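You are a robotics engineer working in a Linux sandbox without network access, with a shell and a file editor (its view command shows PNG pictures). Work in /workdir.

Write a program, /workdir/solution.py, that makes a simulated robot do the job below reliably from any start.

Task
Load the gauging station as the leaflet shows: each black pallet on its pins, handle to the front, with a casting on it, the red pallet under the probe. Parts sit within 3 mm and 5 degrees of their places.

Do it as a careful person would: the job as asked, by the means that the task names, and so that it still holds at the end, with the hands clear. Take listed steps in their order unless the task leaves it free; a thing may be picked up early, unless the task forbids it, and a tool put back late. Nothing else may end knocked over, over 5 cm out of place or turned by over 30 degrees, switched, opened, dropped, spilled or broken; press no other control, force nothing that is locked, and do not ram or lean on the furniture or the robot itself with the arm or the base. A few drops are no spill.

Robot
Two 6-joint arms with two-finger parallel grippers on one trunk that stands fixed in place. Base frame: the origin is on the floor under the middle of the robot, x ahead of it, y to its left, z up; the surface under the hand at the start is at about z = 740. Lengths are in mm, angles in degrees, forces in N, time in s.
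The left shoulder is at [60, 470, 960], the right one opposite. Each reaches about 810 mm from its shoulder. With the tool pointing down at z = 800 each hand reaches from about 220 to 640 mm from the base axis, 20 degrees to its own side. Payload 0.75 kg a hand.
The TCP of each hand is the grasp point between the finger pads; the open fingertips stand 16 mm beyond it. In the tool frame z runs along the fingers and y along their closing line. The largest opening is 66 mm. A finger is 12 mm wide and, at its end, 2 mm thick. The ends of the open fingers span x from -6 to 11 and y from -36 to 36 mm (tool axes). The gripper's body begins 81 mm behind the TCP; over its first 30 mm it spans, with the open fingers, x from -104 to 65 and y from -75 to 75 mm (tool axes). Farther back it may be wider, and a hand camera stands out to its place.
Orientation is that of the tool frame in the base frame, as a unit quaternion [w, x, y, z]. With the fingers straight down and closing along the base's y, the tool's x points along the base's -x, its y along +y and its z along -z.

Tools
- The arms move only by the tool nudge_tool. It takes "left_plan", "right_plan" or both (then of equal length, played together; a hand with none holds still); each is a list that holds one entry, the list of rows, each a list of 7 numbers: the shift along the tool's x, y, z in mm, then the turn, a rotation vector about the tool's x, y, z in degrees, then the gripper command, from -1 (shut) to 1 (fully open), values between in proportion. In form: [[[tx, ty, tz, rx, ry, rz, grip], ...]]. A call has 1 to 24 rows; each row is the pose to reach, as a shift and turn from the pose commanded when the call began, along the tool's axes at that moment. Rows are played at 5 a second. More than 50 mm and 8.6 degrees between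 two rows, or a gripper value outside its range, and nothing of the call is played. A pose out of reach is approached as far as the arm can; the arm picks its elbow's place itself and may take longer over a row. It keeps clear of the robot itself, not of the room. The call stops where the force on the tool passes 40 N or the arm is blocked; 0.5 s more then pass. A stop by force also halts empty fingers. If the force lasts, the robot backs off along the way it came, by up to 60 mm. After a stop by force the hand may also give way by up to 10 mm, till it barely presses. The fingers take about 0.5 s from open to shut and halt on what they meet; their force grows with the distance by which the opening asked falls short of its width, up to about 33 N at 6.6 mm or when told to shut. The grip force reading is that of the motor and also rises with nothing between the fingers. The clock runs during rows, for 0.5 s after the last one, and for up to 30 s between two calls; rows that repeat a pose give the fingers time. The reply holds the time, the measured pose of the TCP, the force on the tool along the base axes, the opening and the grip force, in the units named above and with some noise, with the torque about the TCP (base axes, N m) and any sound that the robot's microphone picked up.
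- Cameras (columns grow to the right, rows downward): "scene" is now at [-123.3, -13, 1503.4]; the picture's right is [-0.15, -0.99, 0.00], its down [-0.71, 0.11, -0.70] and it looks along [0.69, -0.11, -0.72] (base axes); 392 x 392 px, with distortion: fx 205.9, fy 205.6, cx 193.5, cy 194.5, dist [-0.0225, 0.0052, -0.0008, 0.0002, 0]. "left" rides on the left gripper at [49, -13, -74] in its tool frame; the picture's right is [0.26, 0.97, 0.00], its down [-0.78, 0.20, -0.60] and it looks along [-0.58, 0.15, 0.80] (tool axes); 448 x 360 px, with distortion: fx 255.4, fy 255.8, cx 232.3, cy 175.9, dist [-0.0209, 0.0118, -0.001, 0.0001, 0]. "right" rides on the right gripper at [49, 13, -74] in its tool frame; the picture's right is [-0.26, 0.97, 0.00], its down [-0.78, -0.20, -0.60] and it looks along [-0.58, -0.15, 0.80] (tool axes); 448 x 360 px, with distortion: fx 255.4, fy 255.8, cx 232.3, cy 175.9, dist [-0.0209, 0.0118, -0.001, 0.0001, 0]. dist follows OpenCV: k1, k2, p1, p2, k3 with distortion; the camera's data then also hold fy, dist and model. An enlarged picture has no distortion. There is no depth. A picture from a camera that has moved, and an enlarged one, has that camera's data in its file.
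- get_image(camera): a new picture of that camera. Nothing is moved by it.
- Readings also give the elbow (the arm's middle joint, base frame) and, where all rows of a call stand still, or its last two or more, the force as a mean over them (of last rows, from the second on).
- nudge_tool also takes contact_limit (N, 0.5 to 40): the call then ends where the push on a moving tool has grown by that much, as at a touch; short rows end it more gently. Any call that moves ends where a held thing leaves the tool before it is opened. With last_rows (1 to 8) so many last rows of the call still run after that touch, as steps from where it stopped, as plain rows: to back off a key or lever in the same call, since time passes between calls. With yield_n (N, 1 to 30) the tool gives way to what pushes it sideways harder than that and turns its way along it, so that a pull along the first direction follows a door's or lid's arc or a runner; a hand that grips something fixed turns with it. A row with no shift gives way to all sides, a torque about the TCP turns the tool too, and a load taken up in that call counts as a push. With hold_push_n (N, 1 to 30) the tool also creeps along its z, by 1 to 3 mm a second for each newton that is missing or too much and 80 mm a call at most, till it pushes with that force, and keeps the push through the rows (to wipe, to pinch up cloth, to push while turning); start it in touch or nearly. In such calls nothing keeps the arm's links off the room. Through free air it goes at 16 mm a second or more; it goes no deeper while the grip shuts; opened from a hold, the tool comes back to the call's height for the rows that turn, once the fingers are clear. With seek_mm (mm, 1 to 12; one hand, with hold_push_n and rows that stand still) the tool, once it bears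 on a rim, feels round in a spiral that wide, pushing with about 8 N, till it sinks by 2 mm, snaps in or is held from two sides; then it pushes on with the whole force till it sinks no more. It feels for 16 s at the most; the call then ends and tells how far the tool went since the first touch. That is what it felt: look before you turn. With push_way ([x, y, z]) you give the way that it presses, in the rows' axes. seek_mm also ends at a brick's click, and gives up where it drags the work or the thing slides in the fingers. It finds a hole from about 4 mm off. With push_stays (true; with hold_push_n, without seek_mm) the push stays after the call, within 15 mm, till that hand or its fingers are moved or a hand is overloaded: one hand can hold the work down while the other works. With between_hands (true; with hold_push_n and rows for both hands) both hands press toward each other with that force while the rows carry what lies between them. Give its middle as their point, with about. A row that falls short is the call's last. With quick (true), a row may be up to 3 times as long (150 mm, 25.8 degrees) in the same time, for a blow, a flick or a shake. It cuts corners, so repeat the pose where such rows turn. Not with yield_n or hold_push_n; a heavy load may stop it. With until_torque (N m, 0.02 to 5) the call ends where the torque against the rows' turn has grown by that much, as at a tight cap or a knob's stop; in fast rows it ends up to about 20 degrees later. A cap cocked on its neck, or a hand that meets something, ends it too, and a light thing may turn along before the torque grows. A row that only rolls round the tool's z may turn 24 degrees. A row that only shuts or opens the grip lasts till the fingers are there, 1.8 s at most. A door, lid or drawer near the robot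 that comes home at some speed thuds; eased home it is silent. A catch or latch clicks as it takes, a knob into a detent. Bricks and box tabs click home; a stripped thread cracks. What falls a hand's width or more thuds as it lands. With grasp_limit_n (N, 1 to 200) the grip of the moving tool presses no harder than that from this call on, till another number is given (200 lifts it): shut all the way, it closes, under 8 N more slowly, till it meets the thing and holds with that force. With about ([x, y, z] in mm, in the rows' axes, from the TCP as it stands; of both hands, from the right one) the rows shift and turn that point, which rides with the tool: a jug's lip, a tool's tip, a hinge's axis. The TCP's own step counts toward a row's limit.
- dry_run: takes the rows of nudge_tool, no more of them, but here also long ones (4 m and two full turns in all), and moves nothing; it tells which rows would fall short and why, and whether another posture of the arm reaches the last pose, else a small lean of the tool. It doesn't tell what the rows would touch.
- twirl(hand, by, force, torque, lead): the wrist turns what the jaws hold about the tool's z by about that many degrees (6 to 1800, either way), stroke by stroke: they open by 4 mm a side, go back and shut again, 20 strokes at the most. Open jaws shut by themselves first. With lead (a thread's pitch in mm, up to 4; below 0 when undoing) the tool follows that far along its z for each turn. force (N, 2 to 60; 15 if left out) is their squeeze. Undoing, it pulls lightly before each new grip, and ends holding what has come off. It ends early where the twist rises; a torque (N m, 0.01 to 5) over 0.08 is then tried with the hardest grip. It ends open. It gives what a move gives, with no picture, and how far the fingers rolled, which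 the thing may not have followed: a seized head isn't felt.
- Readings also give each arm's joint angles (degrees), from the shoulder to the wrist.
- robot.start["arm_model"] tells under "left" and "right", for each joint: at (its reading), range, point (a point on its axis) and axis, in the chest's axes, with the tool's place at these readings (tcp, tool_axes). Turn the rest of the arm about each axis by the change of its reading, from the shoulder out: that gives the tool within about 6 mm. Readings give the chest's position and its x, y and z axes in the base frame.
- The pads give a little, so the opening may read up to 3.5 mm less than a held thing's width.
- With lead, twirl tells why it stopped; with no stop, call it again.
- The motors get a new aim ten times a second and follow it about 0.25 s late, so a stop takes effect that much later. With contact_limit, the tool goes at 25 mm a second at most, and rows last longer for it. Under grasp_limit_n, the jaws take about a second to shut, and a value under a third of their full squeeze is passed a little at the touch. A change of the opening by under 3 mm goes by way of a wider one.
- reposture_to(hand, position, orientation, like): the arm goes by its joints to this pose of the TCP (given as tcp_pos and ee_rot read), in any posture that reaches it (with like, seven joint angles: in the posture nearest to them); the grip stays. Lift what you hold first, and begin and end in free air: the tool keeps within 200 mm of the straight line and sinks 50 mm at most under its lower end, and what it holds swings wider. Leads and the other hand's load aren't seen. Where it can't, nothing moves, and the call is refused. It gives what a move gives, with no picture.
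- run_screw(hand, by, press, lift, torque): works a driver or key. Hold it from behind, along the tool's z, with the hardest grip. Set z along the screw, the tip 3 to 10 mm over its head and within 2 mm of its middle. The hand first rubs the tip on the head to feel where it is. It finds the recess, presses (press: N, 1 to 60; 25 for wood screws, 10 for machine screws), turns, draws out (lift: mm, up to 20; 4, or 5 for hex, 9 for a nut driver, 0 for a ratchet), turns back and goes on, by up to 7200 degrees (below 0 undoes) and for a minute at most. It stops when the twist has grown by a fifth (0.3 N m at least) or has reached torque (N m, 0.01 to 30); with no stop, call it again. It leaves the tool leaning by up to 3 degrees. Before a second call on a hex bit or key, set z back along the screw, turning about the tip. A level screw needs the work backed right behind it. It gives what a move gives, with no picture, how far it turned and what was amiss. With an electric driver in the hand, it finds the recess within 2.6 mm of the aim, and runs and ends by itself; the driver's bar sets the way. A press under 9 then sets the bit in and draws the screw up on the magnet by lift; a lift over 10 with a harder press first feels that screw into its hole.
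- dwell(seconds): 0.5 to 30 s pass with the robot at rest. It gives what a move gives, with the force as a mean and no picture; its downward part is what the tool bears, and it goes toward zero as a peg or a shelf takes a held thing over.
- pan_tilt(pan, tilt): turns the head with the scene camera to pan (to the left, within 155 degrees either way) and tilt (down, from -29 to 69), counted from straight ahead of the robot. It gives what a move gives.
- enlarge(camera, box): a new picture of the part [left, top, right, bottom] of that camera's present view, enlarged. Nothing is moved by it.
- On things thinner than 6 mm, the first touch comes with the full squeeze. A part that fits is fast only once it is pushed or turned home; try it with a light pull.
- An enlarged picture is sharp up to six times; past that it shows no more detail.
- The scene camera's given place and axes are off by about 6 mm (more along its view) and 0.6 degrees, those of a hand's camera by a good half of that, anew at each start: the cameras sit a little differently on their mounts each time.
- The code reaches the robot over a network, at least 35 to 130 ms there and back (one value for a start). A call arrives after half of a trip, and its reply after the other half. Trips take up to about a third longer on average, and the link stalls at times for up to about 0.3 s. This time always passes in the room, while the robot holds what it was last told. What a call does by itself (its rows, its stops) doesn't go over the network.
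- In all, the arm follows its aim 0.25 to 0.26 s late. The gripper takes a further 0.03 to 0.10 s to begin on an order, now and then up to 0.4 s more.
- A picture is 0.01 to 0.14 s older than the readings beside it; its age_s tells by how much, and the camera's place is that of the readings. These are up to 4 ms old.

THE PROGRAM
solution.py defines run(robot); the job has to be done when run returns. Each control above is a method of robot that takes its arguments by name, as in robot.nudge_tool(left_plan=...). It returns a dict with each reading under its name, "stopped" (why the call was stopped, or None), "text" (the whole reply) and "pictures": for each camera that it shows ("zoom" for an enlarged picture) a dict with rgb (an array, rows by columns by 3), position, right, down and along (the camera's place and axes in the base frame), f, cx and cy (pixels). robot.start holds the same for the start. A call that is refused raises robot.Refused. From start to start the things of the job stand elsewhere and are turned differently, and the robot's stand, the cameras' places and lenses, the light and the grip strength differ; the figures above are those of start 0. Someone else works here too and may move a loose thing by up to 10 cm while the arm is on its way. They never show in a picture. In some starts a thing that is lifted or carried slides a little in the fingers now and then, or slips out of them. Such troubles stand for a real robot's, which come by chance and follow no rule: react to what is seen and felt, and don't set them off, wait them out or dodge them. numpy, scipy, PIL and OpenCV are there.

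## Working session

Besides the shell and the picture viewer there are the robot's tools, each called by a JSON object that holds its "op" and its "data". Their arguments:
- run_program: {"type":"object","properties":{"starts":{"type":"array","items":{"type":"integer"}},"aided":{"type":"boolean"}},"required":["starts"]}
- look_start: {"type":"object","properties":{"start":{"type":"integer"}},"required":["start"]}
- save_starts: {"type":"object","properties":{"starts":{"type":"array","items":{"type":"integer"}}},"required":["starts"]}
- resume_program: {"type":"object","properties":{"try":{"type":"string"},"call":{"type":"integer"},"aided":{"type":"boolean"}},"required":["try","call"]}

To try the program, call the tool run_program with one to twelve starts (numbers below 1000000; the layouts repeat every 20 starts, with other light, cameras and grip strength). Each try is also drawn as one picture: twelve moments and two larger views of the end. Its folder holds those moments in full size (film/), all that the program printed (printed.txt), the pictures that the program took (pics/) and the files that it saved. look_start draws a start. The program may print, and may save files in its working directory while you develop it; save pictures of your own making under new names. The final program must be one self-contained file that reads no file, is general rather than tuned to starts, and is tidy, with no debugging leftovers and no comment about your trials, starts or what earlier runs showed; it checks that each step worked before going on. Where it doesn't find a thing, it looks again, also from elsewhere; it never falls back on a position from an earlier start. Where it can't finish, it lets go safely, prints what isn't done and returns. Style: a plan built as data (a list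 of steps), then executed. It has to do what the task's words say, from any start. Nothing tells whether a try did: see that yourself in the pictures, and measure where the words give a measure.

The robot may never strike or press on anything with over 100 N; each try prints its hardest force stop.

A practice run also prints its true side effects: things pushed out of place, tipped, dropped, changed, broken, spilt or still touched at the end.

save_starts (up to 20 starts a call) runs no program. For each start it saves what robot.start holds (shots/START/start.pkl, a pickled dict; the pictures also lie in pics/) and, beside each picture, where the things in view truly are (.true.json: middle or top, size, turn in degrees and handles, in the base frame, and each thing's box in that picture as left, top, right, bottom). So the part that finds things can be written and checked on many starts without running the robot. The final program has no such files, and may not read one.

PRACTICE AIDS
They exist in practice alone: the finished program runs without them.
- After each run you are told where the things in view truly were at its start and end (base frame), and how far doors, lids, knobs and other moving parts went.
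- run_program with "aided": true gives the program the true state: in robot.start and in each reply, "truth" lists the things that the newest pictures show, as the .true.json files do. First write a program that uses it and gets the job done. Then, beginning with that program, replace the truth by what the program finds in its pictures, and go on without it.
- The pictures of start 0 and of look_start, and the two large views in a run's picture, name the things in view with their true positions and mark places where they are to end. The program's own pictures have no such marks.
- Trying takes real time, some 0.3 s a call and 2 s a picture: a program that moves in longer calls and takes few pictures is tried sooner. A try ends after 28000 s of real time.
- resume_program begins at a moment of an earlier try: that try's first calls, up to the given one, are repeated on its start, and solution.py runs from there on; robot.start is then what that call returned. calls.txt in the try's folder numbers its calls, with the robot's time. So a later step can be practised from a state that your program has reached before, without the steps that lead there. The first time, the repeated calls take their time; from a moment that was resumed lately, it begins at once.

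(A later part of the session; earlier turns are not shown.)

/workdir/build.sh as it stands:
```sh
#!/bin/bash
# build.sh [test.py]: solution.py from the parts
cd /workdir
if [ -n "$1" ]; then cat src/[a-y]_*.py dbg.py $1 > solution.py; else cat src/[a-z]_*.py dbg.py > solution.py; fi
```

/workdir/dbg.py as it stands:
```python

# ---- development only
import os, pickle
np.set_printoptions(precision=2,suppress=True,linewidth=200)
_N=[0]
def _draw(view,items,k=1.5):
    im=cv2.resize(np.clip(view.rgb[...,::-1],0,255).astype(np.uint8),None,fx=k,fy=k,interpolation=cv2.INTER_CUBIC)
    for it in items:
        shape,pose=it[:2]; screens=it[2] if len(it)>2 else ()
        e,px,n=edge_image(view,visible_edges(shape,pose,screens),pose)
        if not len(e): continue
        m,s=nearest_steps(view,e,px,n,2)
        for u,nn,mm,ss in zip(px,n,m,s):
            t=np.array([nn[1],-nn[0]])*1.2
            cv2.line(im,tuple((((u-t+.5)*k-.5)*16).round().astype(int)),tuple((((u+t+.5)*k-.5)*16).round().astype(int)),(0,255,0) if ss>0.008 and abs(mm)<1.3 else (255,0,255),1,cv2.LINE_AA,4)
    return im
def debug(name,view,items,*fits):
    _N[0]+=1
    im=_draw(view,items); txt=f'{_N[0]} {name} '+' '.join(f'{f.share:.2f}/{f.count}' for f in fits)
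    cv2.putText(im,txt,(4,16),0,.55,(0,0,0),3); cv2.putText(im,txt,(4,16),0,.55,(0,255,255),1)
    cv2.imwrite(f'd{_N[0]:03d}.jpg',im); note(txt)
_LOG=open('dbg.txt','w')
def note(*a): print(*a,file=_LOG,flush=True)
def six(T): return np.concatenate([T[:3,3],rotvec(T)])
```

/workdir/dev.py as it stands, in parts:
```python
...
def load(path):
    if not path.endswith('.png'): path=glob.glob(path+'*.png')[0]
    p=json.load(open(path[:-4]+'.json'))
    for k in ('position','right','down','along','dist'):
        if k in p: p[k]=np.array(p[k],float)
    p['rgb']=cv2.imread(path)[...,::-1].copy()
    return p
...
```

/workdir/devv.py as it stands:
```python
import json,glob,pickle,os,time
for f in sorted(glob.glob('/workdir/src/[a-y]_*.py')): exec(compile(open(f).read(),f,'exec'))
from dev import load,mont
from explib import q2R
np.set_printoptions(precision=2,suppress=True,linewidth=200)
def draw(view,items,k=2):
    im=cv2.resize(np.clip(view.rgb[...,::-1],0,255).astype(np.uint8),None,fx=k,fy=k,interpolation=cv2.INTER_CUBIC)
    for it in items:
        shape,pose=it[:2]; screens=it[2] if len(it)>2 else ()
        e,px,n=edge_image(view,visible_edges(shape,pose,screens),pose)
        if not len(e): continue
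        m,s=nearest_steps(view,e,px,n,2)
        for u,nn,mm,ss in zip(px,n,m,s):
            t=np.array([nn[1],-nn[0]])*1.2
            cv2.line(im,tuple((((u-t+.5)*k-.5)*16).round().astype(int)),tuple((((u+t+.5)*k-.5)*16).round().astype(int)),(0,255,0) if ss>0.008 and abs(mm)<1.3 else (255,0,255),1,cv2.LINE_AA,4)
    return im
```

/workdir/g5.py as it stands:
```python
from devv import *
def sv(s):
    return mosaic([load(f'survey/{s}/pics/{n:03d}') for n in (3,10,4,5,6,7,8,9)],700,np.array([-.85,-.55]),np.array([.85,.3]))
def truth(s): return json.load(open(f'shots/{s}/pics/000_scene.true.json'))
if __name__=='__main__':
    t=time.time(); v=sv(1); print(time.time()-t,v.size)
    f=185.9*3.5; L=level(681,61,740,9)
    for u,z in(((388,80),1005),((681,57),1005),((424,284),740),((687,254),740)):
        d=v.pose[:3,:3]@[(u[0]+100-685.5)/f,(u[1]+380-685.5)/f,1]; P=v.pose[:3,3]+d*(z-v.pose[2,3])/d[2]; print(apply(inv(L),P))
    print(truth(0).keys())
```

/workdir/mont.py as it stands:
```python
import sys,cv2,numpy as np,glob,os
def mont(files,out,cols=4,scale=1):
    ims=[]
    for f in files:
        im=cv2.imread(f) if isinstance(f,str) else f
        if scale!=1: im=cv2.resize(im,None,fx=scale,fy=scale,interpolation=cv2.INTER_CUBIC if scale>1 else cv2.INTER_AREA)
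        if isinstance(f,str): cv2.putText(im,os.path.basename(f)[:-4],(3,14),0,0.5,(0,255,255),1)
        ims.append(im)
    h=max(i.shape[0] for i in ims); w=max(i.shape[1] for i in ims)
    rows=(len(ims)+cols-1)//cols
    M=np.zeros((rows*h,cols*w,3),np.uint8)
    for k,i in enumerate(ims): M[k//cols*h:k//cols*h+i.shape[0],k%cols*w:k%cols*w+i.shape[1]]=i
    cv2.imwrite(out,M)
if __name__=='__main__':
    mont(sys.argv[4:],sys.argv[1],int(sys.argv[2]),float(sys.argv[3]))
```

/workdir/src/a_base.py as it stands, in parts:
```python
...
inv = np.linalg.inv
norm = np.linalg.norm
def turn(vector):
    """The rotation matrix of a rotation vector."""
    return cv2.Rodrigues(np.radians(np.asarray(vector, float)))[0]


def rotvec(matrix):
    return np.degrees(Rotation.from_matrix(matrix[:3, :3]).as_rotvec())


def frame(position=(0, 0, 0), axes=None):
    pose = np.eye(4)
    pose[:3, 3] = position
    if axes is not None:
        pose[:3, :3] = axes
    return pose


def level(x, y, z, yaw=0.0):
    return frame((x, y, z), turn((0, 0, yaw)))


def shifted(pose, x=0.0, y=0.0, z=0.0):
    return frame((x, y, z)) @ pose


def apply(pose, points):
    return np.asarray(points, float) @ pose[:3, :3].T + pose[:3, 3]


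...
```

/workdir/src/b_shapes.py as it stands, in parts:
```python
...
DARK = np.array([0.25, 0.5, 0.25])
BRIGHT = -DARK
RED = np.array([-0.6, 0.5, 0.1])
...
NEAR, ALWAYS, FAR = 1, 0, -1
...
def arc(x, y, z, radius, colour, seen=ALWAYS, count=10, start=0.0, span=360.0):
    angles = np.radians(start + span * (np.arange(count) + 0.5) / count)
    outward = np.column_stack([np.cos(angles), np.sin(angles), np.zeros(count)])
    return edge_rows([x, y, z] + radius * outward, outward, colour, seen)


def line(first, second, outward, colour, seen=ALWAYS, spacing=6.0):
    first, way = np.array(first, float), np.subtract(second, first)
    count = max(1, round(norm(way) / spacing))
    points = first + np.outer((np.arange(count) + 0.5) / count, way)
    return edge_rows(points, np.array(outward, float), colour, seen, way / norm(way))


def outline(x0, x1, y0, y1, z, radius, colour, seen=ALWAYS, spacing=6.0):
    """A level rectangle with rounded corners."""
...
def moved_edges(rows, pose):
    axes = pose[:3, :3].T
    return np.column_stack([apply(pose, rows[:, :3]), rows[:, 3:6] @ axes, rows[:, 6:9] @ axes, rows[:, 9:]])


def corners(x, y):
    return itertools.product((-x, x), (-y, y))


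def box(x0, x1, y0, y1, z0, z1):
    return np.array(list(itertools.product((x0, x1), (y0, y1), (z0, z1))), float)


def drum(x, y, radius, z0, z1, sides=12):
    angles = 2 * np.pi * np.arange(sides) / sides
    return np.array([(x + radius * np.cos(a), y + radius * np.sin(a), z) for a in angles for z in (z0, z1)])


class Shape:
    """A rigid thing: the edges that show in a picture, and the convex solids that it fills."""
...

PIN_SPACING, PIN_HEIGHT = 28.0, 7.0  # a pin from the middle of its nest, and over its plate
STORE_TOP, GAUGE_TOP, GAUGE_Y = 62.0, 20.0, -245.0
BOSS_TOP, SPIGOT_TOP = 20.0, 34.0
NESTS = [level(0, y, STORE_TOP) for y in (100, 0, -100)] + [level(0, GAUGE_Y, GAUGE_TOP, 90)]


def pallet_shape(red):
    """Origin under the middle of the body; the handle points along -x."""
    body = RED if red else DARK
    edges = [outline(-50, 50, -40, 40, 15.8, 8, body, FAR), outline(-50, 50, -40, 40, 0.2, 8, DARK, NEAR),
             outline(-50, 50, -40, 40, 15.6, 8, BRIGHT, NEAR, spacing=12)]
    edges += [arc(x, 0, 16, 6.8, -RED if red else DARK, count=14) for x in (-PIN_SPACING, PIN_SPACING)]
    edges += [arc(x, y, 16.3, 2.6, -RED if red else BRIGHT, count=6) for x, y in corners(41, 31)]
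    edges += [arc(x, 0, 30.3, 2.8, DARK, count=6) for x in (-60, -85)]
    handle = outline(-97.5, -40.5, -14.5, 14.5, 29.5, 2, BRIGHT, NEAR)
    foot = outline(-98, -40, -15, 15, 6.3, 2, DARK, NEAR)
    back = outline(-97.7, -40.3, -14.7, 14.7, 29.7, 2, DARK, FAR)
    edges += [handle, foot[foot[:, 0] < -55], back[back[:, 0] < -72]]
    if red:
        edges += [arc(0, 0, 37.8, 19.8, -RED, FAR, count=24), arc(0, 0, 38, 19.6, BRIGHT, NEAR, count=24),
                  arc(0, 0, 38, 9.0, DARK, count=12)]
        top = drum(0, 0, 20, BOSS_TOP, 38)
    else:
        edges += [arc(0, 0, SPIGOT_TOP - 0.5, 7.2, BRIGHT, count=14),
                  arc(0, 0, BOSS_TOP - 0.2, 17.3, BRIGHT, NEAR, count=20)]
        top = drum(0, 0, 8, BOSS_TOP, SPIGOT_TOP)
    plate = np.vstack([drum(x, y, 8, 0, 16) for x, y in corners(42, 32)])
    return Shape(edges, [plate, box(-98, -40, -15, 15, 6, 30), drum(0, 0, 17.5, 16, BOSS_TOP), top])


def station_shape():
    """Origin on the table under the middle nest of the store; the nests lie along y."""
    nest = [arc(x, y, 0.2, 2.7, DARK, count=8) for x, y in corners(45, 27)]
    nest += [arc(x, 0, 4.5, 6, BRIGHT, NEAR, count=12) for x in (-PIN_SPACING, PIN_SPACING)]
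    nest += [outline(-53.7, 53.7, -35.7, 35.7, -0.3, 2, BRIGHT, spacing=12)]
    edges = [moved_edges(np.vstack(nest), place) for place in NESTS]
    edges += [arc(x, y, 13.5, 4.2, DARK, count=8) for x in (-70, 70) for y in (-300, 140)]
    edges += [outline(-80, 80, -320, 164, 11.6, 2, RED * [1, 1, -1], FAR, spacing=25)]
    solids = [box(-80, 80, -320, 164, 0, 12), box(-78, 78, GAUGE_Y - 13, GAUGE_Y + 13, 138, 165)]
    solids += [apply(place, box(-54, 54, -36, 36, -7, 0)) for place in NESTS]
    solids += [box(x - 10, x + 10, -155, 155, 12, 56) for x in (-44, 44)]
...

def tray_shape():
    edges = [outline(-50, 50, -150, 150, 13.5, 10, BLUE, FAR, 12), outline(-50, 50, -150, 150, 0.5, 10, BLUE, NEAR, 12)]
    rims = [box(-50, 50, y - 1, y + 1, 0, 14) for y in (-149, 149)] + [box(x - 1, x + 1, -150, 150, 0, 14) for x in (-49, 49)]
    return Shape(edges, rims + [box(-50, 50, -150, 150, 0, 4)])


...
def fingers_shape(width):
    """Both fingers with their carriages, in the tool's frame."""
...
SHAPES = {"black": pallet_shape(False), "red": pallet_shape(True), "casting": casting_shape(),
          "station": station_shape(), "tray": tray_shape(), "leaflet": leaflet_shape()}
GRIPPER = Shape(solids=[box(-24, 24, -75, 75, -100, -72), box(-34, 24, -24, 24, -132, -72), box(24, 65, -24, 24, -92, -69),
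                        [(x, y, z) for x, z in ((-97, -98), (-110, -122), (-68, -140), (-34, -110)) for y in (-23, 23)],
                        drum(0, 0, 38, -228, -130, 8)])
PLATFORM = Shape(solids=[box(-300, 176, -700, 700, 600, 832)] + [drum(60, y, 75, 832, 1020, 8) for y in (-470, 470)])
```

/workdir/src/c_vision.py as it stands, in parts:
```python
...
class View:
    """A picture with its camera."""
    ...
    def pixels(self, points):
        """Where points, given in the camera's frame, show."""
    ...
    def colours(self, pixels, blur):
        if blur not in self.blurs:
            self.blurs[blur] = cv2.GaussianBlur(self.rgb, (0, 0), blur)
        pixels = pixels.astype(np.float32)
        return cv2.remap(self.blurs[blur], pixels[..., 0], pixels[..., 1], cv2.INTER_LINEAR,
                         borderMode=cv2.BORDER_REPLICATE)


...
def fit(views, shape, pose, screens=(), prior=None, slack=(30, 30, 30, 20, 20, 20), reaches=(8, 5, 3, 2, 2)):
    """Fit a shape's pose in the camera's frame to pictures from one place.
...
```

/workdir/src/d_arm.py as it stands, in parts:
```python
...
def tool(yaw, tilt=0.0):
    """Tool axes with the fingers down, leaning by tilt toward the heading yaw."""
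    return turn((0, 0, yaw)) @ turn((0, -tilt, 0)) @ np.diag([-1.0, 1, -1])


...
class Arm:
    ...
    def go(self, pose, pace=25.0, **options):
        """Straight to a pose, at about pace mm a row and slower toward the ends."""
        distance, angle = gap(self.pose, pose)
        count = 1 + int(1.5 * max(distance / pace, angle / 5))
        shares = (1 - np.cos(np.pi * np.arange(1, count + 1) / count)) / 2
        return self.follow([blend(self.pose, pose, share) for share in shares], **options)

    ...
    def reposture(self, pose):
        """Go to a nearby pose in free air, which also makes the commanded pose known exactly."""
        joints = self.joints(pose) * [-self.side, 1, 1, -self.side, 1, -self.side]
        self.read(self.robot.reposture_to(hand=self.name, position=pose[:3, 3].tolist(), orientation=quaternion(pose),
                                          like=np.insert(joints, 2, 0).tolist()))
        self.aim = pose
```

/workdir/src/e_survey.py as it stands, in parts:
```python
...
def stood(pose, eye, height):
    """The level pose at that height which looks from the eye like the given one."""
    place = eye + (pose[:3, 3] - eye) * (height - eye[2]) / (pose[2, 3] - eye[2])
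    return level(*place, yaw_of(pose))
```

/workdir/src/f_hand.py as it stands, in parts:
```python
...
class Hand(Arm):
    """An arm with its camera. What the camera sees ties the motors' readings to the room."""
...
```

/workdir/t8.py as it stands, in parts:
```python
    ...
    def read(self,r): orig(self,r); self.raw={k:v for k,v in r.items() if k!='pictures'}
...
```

View /workdir/view/m2.png

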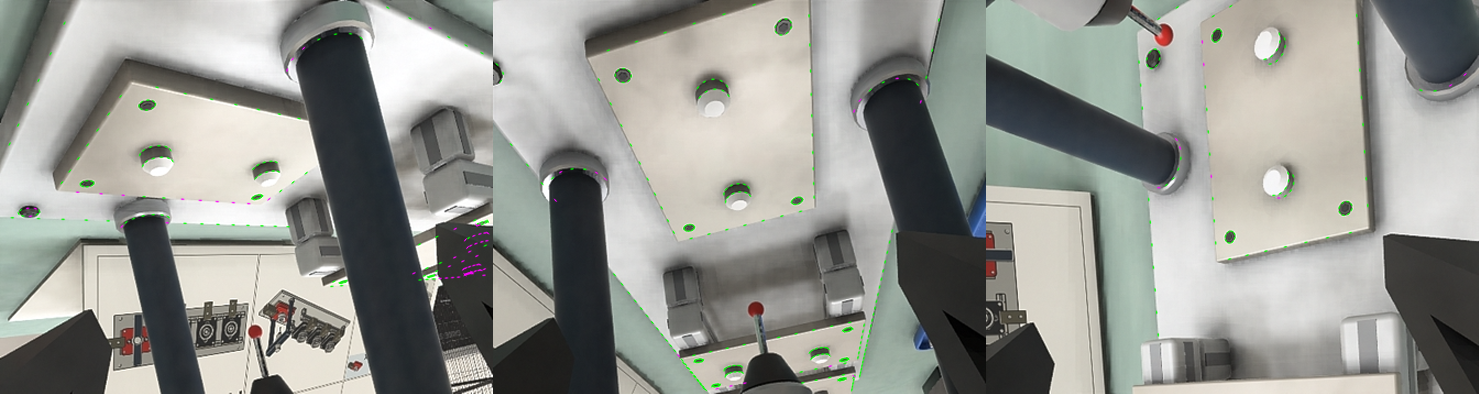

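```bash
cd /workdir; python3 - <<'E'
s=open('src/b_shapes.py').read()
a=s.index('PIN_SPACING, PIN_HEIGHT'); b=s.index('def tray_shape')
new='''PIN_SPACING, PIN_HEIGHT = 28.0, 7.0  # a pin from the middle of its nest, and over its plate
STORE_TOP, GAUGE_TOP, GAUGE_Y = 62.0, 20.0, -245.0
BOSS_TOP, SPIGOT_TOP = 22.0, 34.0
NESTS = [level(0, y, STORE_TOP) for y in (100, 0, -100)] + [level(0, GAUGE_Y, GAUGE_TOP, 90)]


def pallet_shape(red):
    """Origin under the middle of the body; the handle points along -x."""
    body, fitting = (RED, -RED) if red else (DARK, BRIGHT)
    edges = [outline(-49.95, 49.95, -39.95, 39.95, 15.8, 8, body, FAR),
             outline(-49.85, 49.85, -39.85, 39.85, 0.4, 8, DARK, NEAR),
             outline(-49.35, 49.35, -39.35, 39.35, 16, 8, BRIGHT, NEAR, spacing=12)]
    edges += [arc(x, 0, 15.9, 6.4 if red else 6.8, -RED if red else DARK, count=14) for x in (-PIN_SPACING, PIN_SPACING)]
    edges += [arc(x, y, 16.3, 2.5, fitting, count=6) for x, y in corners(41, 31)]
    edges += [arc(x, 0, 30.2, 3.4, DARK, count=8) for x in (-60, -85)]
    edges += [line((-97.2, -11, 29.4), (-97.2, 11, 29.4), (-1, 0, 0), DARK, FAR),
              line((-97.0, -11, 29.4), (-97.0, 11, 29.4), (-1, 0, 0), BRIGHT, NEAR),
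              line((-40.1, -11, 28.9), (-40.1, 11, 28.9), (1, 0, 0), fitting, FAR),
              line((-40.7, -11, 29.2), (-40.7, 11, 29.2), (1, 0, 0), BRIGHT, NEAR)]
    for side in (-1, 1):
        edges += [line((-94, 14.6 * side, 28.4), (-68, 14.6 * side, 28.4), (0, side, 0), DARK, FAR),
                  line((-94, 14.1 * side, 29.3), (-50, 14.1 * side, 29.3), (0, side, 0), BRIGHT, NEAR)]
    if red:
        edges += [arc(0, 0, 37.85, 19.95, BRIGHT, FAR, count=24), arc(0, 0, 37.4, 19.6, BRIGHT, NEAR, count=24),
                  arc(0, 0, 38.1, 9.7, DARK, count=16)]
        top = drum(0, 0, 20, BOSS_TOP, 38)
    else:
        edges += [arc(0, 0, 32, 8.5, BRIGHT, NEAR, count=16), arc(0, 0, 34, 6.8, BRIGHT, FAR, count=12),
                  arc(0, 0, 21.4, 17.5, BRIGHT, NEAR, count=20), arc(0, 0, 16.3, 17.7, DARK, NEAR, count=20)]
        top = drum(0, 0, 8.5, BOSS_TOP, SPIGOT_TOP)
    plate = np.vstack([drum(x, y, 8, 0, 16) for x, y in corners(42, 32)])
    return Shape(edges, [plate, box(-97.6, -40.2, -14.7, 14.7, 6, 29.8), drum(0, 0, 17.5, 16, BOSS_TOP), top])


def station_shape():
    """Origin on the table under the middle nest of the store; the nests lie along y."""
    nest = [arc(x, y, 0.2, 2.6, DARK, count=8) for x, y in corners(45, 27)]
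    for x in (-PIN_SPACING, PIN_SPACING):
        nest += [arc(x, 0, 4.45, 5.8, BRIGHT, NEAR, count=12), arc(x, 0, 0.1, 5.9, DARK, NEAR, count=12)]
    nest += [outline(-54.4, 54.4, -35.5, 35.5, -0.4, 2, BRIGHT, NEAR, 12)]
    edges = [moved_edges(np.vstack(nest), place) for place in NESTS]
    edges += [moved_edges(outline(-54.4, 54.4, -35.5, 35.5, 0, 2, BRIGHT, FAR, 12), place) for place in NESTS[:3]]
    edges += [arc(x, y, 13.6, 4.4, DARK, count=8) for x in (-70, 70) for y in (-300, 140)]
    edges += [outline(-81.7, 81.7, -319.5, 164, 11.4, 2, RED * [1, 1, -1], FAR, 20),
              outline(-81.7, 81.7, -319.7, 164, 12, 2, BRIGHT, NEAR, 30)]
    solids = [box(-82, 82, -320, 164, 0, 12), box(-78, 78, GAUGE_Y - 13, GAUGE_Y + 13, 138, 165)]
    solids += [apply(place, box(-54.5, 54.5, -35.5, 35.5, -7, 0)) for place in NESTS]
    solids += [box(x - 10, x + 10, -155, 155, 12, 56) for x in (-44, 44)]
    solids += [drum(x, GAUGE_Y, radius, 12, top, 8) for x in (-64, 64) for radius, top in ((11, 140), (15, 20))]
    solids += [drum(0, GAUGE_Y, radius, low, top, 6) for radius, low, top in ((3, 90, 120), (9, 112, 140), (13, 165, 188))]
    return Shape(edges, solids)


LUG_PITCH = 60


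def casting_shape():
    """Origin under the middle of the bore; a lug points along x."""
    edges = [arc(0, 0, 20, 25, BRIGHT, count=36, start=5), arc(0, 0, 20, 19.8, DARK, count=36),
             arc(0, 0, 10.6, 13.25, BRIGHT, count=24), arc(0, 0, 10.6, 9, DARK, count=18)]
    edges[0] = edges[0][np.arange(1, 37) % 6 != 0]
    lug = arc(25.4, 0, 19.3, 2.5, BRIGHT, count=4, start=-80, span=160)
    edges += [moved_edges(lug, level(0, 0, 0, yaw)) for yaw in range(0, 360, LUG_PITCH)]
    wall = [apply(level(0, 0, 0, yaw), box(19.8, 24.5, -5, 5, 0, 20)) for yaw in range(0, 360, 24)]
    return Shape(edges, wall + [drum(0, 0, 25, 0, 3)])


'''
open('src/b_shapes.py','w').write(s[:a]+new+s[b:])
E
cat > t11.py <<'E'
def run(robot):
    L,R=Hand(robot,'left'),Hand(robot,'right')
    for a in (L,R):
        P=frame((350,480*a.side,1100),tool(0)); a.go(P,40); a.reposture(P)
    def ok(P,g):
        A=shifted(P,x=60,z=60); rows=[]
        for Q in (A,P): s=inv(R.aim)@Q; rows.append([*s[:3,3].tolist(),*rotvec(s).tolist(),g])
        t=robot.dry_run(right_plan=[rows])['text']
        return 'row 2' not in t or 'body' not in t
    def xmin(y,z,axes,g=0.4):
        lo,hi=170,330
        while hi-lo>2.6:
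            m=(lo+hi)/2
            if ok(frame((m,y,z),axes),g): hi=m
            else: lo=m
        return hi
    for y in (-150,-380):
        print(y,'yaw90',[(z,xmin(y,z,tool(90))) for z in (760,773,785,800,815,830)])
    y=-250
    print('open',[xmin(y,773,tool(90),g) for g in (1,.4,-.1)],'lean',[(l,xmin(y,773,turn((0,l,0))@tool(90))) for l in (-6,0,6,12)],'tilt',[(t,xmin(y,773,tool(90,t))) for t in (-20,-10,10,20,35)])
    for yaw in (0,30,60,120,180): print('yaw',yaw,[(t,xmin(y,768,tool(yaw,t),1)) for t in (-15,0,15,30,45)])
    s=inv(R.aim)@frame((225,-250,773),tool(90)); print(robot.dry_run(right_plan=[[[*s[:3,3].tolist(),*rotvec(s).tolist(),.4]]])['text'])
E
./build.sh t11.py
```

```text
(no output)
```

{"op": "run_program", "data": {"starts": [0]}}

```text
start 0: the program ran to its end; ended at 27 s after 299 calls; force stops 0; side effects: none; picture: runs/021_start0/film.png
truly, at the start (base frame, mm): small pallet middle [343.0, 215.0, 757.0], turned 179.0 degrees; small casting middle [399.0, -23.0, 754.0], turned -115.0 degrees; small pallet middle [577.0, 264.0, 757.0], turned 145.0 degrees; small casting middle [380.0, -119.0, 754.0], turned -56.0 degrees; small pallet middle [376.0, -473.0, 757.0], turned 34.0 degrees; small casting middle [383.0, -214.0, 754.0], turned -39.0 degrees; small master pallet middle [560.0, -468.0, 759.0], turned 88.0 degrees; casting tray middle [380.0, -119.0, 747.0], turned -90.0 degrees
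truly, at the end (base frame, mm): small pallet middle [343.0, 215.0, 757.0], turned 179.0 degrees; small casting middle [399.0, -23.0, 754.0], turned -115.0 degrees; small pallet middle [577.0, 264.0, 757.0], turned 145.0 degrees; small casting middle [380.0, -119.0, 754.0], turned -56.0 degrees; small pallet middle [376.0, -473.0, 757.0], turned 34.0 degrees; small casting middle [383.0, -214.0, 754.0], turned -39.0 degrees; small master pallet middle [560.0, -468.0, 759.0], turned 88.0 degrees
-150 yaw90 [(760, 250.0), (773, 237.5), (785, 237.5), (800, 232.5), (815, 227.5), (830, 220.0)]
-380 yaw90 [(760, 250.0), (773, 237.5), (785, 237.5), (800, 232.5), (815, 227.5), (830, 220.0)]
open [237.5, 237.5, 237.5] lean [(-6, 245.0), (0, 237.5), (6, 232.5), (12, 225.0)] tilt [(-20, 237.5), (-10, 237.5), (10, 237.5), (20, 237.5), (35, 252.5)]
yaw 0 [(-15, 192.5), (0, 205.0), (15, 262.5), (30, 275.0), (45, 282.5)]
yaw 30 [(-15, 220.0), (0, 230.0), (15, 257.5), (30, 270.0), (45, 257.5)]
yaw 60 [(-15, 235.0), (0, 242.5), (15, 257.5), (30, 270.0), (45, 252.5)]
yaw 120 [(-15, 247.5), (0, 240.0), (15, 232.5), (30, 225.0), (45, 220.0)]
yaw 180 [(-15, 300.0), (0, 202.5), (15, 190.0), (30, 182.5), (45, 185.0)]
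right hand would fall short: row 1 (row 1: the arm would meet the robot's body; short by 39.0 mm and 8.0 degrees; no clear posture reaches the last pose from here; it does with the tool turned by [0.0, 15.0, 0.0] degrees about the base axes)
```

```bash
cd /workdir
grep -n enlarge t*.py | head; cat g6.py; cat > a_tmp.py <<'E'
from g5 import *
for s in (0,1,3,10,12,17):
    v=View(load(f'survey/{s}/pics/003')); st=pickle.load(open(f'survey/{s}/found.pkl','rb'))[0][1]
    ys=np.arange(-900,900,10.); o=[]
    for x in (300,520):
        P=np.column_stack([np.full(len(ys),x),ys,np.full(len(ys),740.)]); c=v.colours(v.pixels(apply(inv(v.pose),P))[None],.5)[0]
        g=(c[:,1]-c[:,0]>10)&(c[:,1]>c[:,2]+2); o.append((ys[g].min()-st[1,3].round(),ys[g].max()-st[1,3].round()))
    print(s,st[:2,3].round(),o)
print(len(GRIPPER.skin),len(fingers_shape(46).skin),len(SHAPES['black'].skin),len(SHAPES['station'].planes))
E
python3 a_tmp.py
```

```text
t10.py:13:    z=robot.enlarge(camera=a.name,box=b)['pictures']['zoom']
from g5 import *
import sys
out={}
for s in map(int,sys.argv[1:]):
    v=sv(s); found=[]; T=truth(s)['things']; line=f'{s}:'
    for kind,n in COUNTS.items():
        t=time.time(); th=find(v,kind,found,n+1); found+=th[:n]
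        line+=f' {kind} {time.time()-t:.1f}s'
        for k,x in enumerate(th):
            name={'black':'small pallet','red':'small master pallet','casting':'small casting','tray':'casting tray','leaflet':'leaflet'}.get(kind)
            c=apply(x.pose,{'black':[-24,0,0],'red':[-24,0,0],'leaflet':[96,0,0]}.get(kind,[0,0,0]))
            C=[t for t in T if t['name']==name]
            if C and k<n:
                b=min(C,key=lambda t:norm(t['centre'][:2]-c[:2])); e=f"{norm(b['centre'][:2]-c[:2]):.0f}/{wrap(yaw_of(x.pose)-b['yaw']-90) if kind!='casting' else 0:.0f}"
            else: e='x' if k>=n else ''
            line+=f' [{x.fit.share:.2f} {e}]'
    print(line); out[s]=[(x.kind,x.pose) for x in found]
    pickle.dump(out[s],open(f'survey/{s}/found.pkl','wb'))
0 [558. -63.] [(np.float64(-677.0), np.float64(503.0)), (np.float64(-677.0), np.float64(513.0))]
1 [457. -68.] [(np.float64(-672.0), np.float64(508.0)), (np.float64(-672.0), np.float64(508.0))]
3 [463. 129.] [(np.float64(-679.0), np.float64(501.0)), (np.float64(-679.0), np.float64(501.0))]Traceback (most recent call last):
  File "/workdir/a_tmp.py", line 7, in <module>
    g=(c[:,1]-c[:,0]>10)&(c[:,1]>c[:,2]+2); o.append((ys[g].min()-st[1,3].round(),ys[g].max()-st[1,3].round()))
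                                                      ~~~~~~~~~^^
    return umr_minimum(a, axis, None, out, keepdims, initial, where)
ValueError: zero-size array to reduction operation minimum which has no identity
```

```bash
cd /workdir; python3 - <<'E'
from dev import *
b=load('survey/1/pics/003'); print(b['f'],b['cx'],b['cy'],b['rgb'].shape)
for n in range(4,11):
    p=load(f'survey/1/pics/{n:03d}'); k=p['f']/b['f']; print(n,p['rgb'].shape,round(k,2),round(b['cx']-p['cx']/k),round(b['cy']-p['cy']/k))
print([round(load(f'survey/{s}/pics/003')['f']) for s in range(20)])
print([load(f'survey/{s}/pics/003')['position'].round() for s in range(6)],load('survey/1/pics/003')['along'])
E
cat runs/007_start12/calls.txt | cut -c1-150
```

```text
185.9 193.5 194.5 (392, 392, 3)
4 (392, 392, 3) 3.96 80 129
5 (392, 392, 3) 3.98 149 130
6 (392, 392, 3) 3.95 218 129
7 (392, 392, 3) 3.44 59 165
8 (392, 392, 3) 3.47 143 165
9 (392, 392, 3) 3.43 226 165
10 (392, 392, 3) 1.37 56 59
[206, 186, 165, 169, 170, 169, 193, 153, 154, 180, 200, 184, 167, 196, 168, 167, 164, 208, 188, 200]
[array([-126.,   -0., 1498.]), array([-126.,   -0., 1498.]), array([-126.,   -0., 1498.]), array([-126.,    0., 1498.]), array([-126.,   -0., 1498.]), array([-126.,   -0., 1498.])] [ 0.64 -0.   -0.77]
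1 2.8 s nudge_tool
2 4.0 s pan_tilt
3 4.1 s get_image
4 4.2 s enlarge
5 4.3 s enlarge
6 4.4 s enlarge
7 4.5 s enlarge
8 4.6 s enlarge
9 4.7 s enlarge
10 4.8 s enlarge
```

```bash
cd /workdir; cat > a_tmp.py <<'E'
from g5 import *
import sys
PL=Shape([line((176,-380,832),(176,380,832),(1,0,0),DARK,spacing=10)],[box(-300,170,-700,700,600,830)])
for s in range(20):
    v=sv(s); T=truth(s)['things']; th=pickle.load(open(f'survey/{s}/found.pkl','rb'))
    eye=frame(v.pose[:3,3]); sh=Shape([moved_edges(PL.edges,inv(eye))],[box(-1,1,-1,1,500,501)])
    f=fit([v],sh,inv(v.pose)@eye,slack=(4,4,4,.4,.4,.4),reaches=(20,14,8,4,2)); new=eye@inv(f.pose)
    o=[];o2=[]
    for k,p in th:
        name={'black':'small pallet','red':'small master pallet','casting':'small casting'}.get(k)
        if not name: continue
        q=stood(new@inv(v.pose)@p,new[:3,3],p[2,3])
        for P,L in((p,o),(q,o2)):
            c=apply(P,[0,0,0] if k=='casting' else [-24,0,0]); b=min([t for t in T if t['name']==name],key=lambda t:norm(t['centre'][:2]-c[:2])); L.append(c[:2]-b['centre'][:2])
    print(s,round(f.share,2),np.mean(o,0).round(),np.std(o,0).round(),'->',np.mean(o2,0).round(),np.std(o2,0).round())
E
python3 a_tmp.py
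```

```text
0 0.71 [-2.  1.] [1. 1.] -> [-4.  1.] [1. 1.]
1 0.54 [-3. -2.] [1. 1.] -> [-3. -2.] [1. 1.]
2 1.0 [ -4. -12.] [2. 2.] -> [ -2. -12.] [1. 2.]
3 0.72 [ 4. -6.] [1. 3.] -> [-4. -7.] [1. 4.]
4 0.89 [-3.  5.] [4. 1.] -> [-4.  6.] [1. 1.]
5 0.82 [-3.  5.] [3. 3.] -> [-6.  5.] [2. 3.]
6 0.66 [2. 4.] [1. 2.] -> [-3.  4.] [1. 1.]
7 0.71 [-13. -13.] [1. 1.] -> [ -2. -13.] [1. 1.]
8 0.68 [ 8. 12.] [3. 4.] -> [-1. 12.] [2. 2.]
9 0.7 [6. 1.] [2. 1.] -> [-6.  2.] [2. 3.]
10 0.67 [ -6. -13.] [4. 3.] -> [ -7. -15.] [1. 3.]
11 0.68 [-8. -7.] [1. 2.] -> [-4. -7.] [1. 1.]
12 0.84 [-8. -0.] [5. 3.] -> [-1.  0.] [1. 4.]
13 0.78 [ 7. -0.] [1. 1.] -> [-4. -0.] [1. 1.]
14 0.66 [ 8. -2.] [2. 2.] -> [-3. -2.] [1. 1.]
15 0.78 [ 10. -10.] [3. 5.] -> [  1. -10.] [2. 4.]
16 0.72 [-6. 11.] [1. 3.] -> [-5. 11.] [1. 3.]
17 0.68 [ 7. -6.] [5. 2.] -> [-3. -8.] [1. 1.]
18 1.0 [12. -3.] [3. 1.] -> [-5. -2.] [1. 1.]
19 0.66 [-10.   4.] [5. 2.] -> [-4.  6.] [1. 1.]
```

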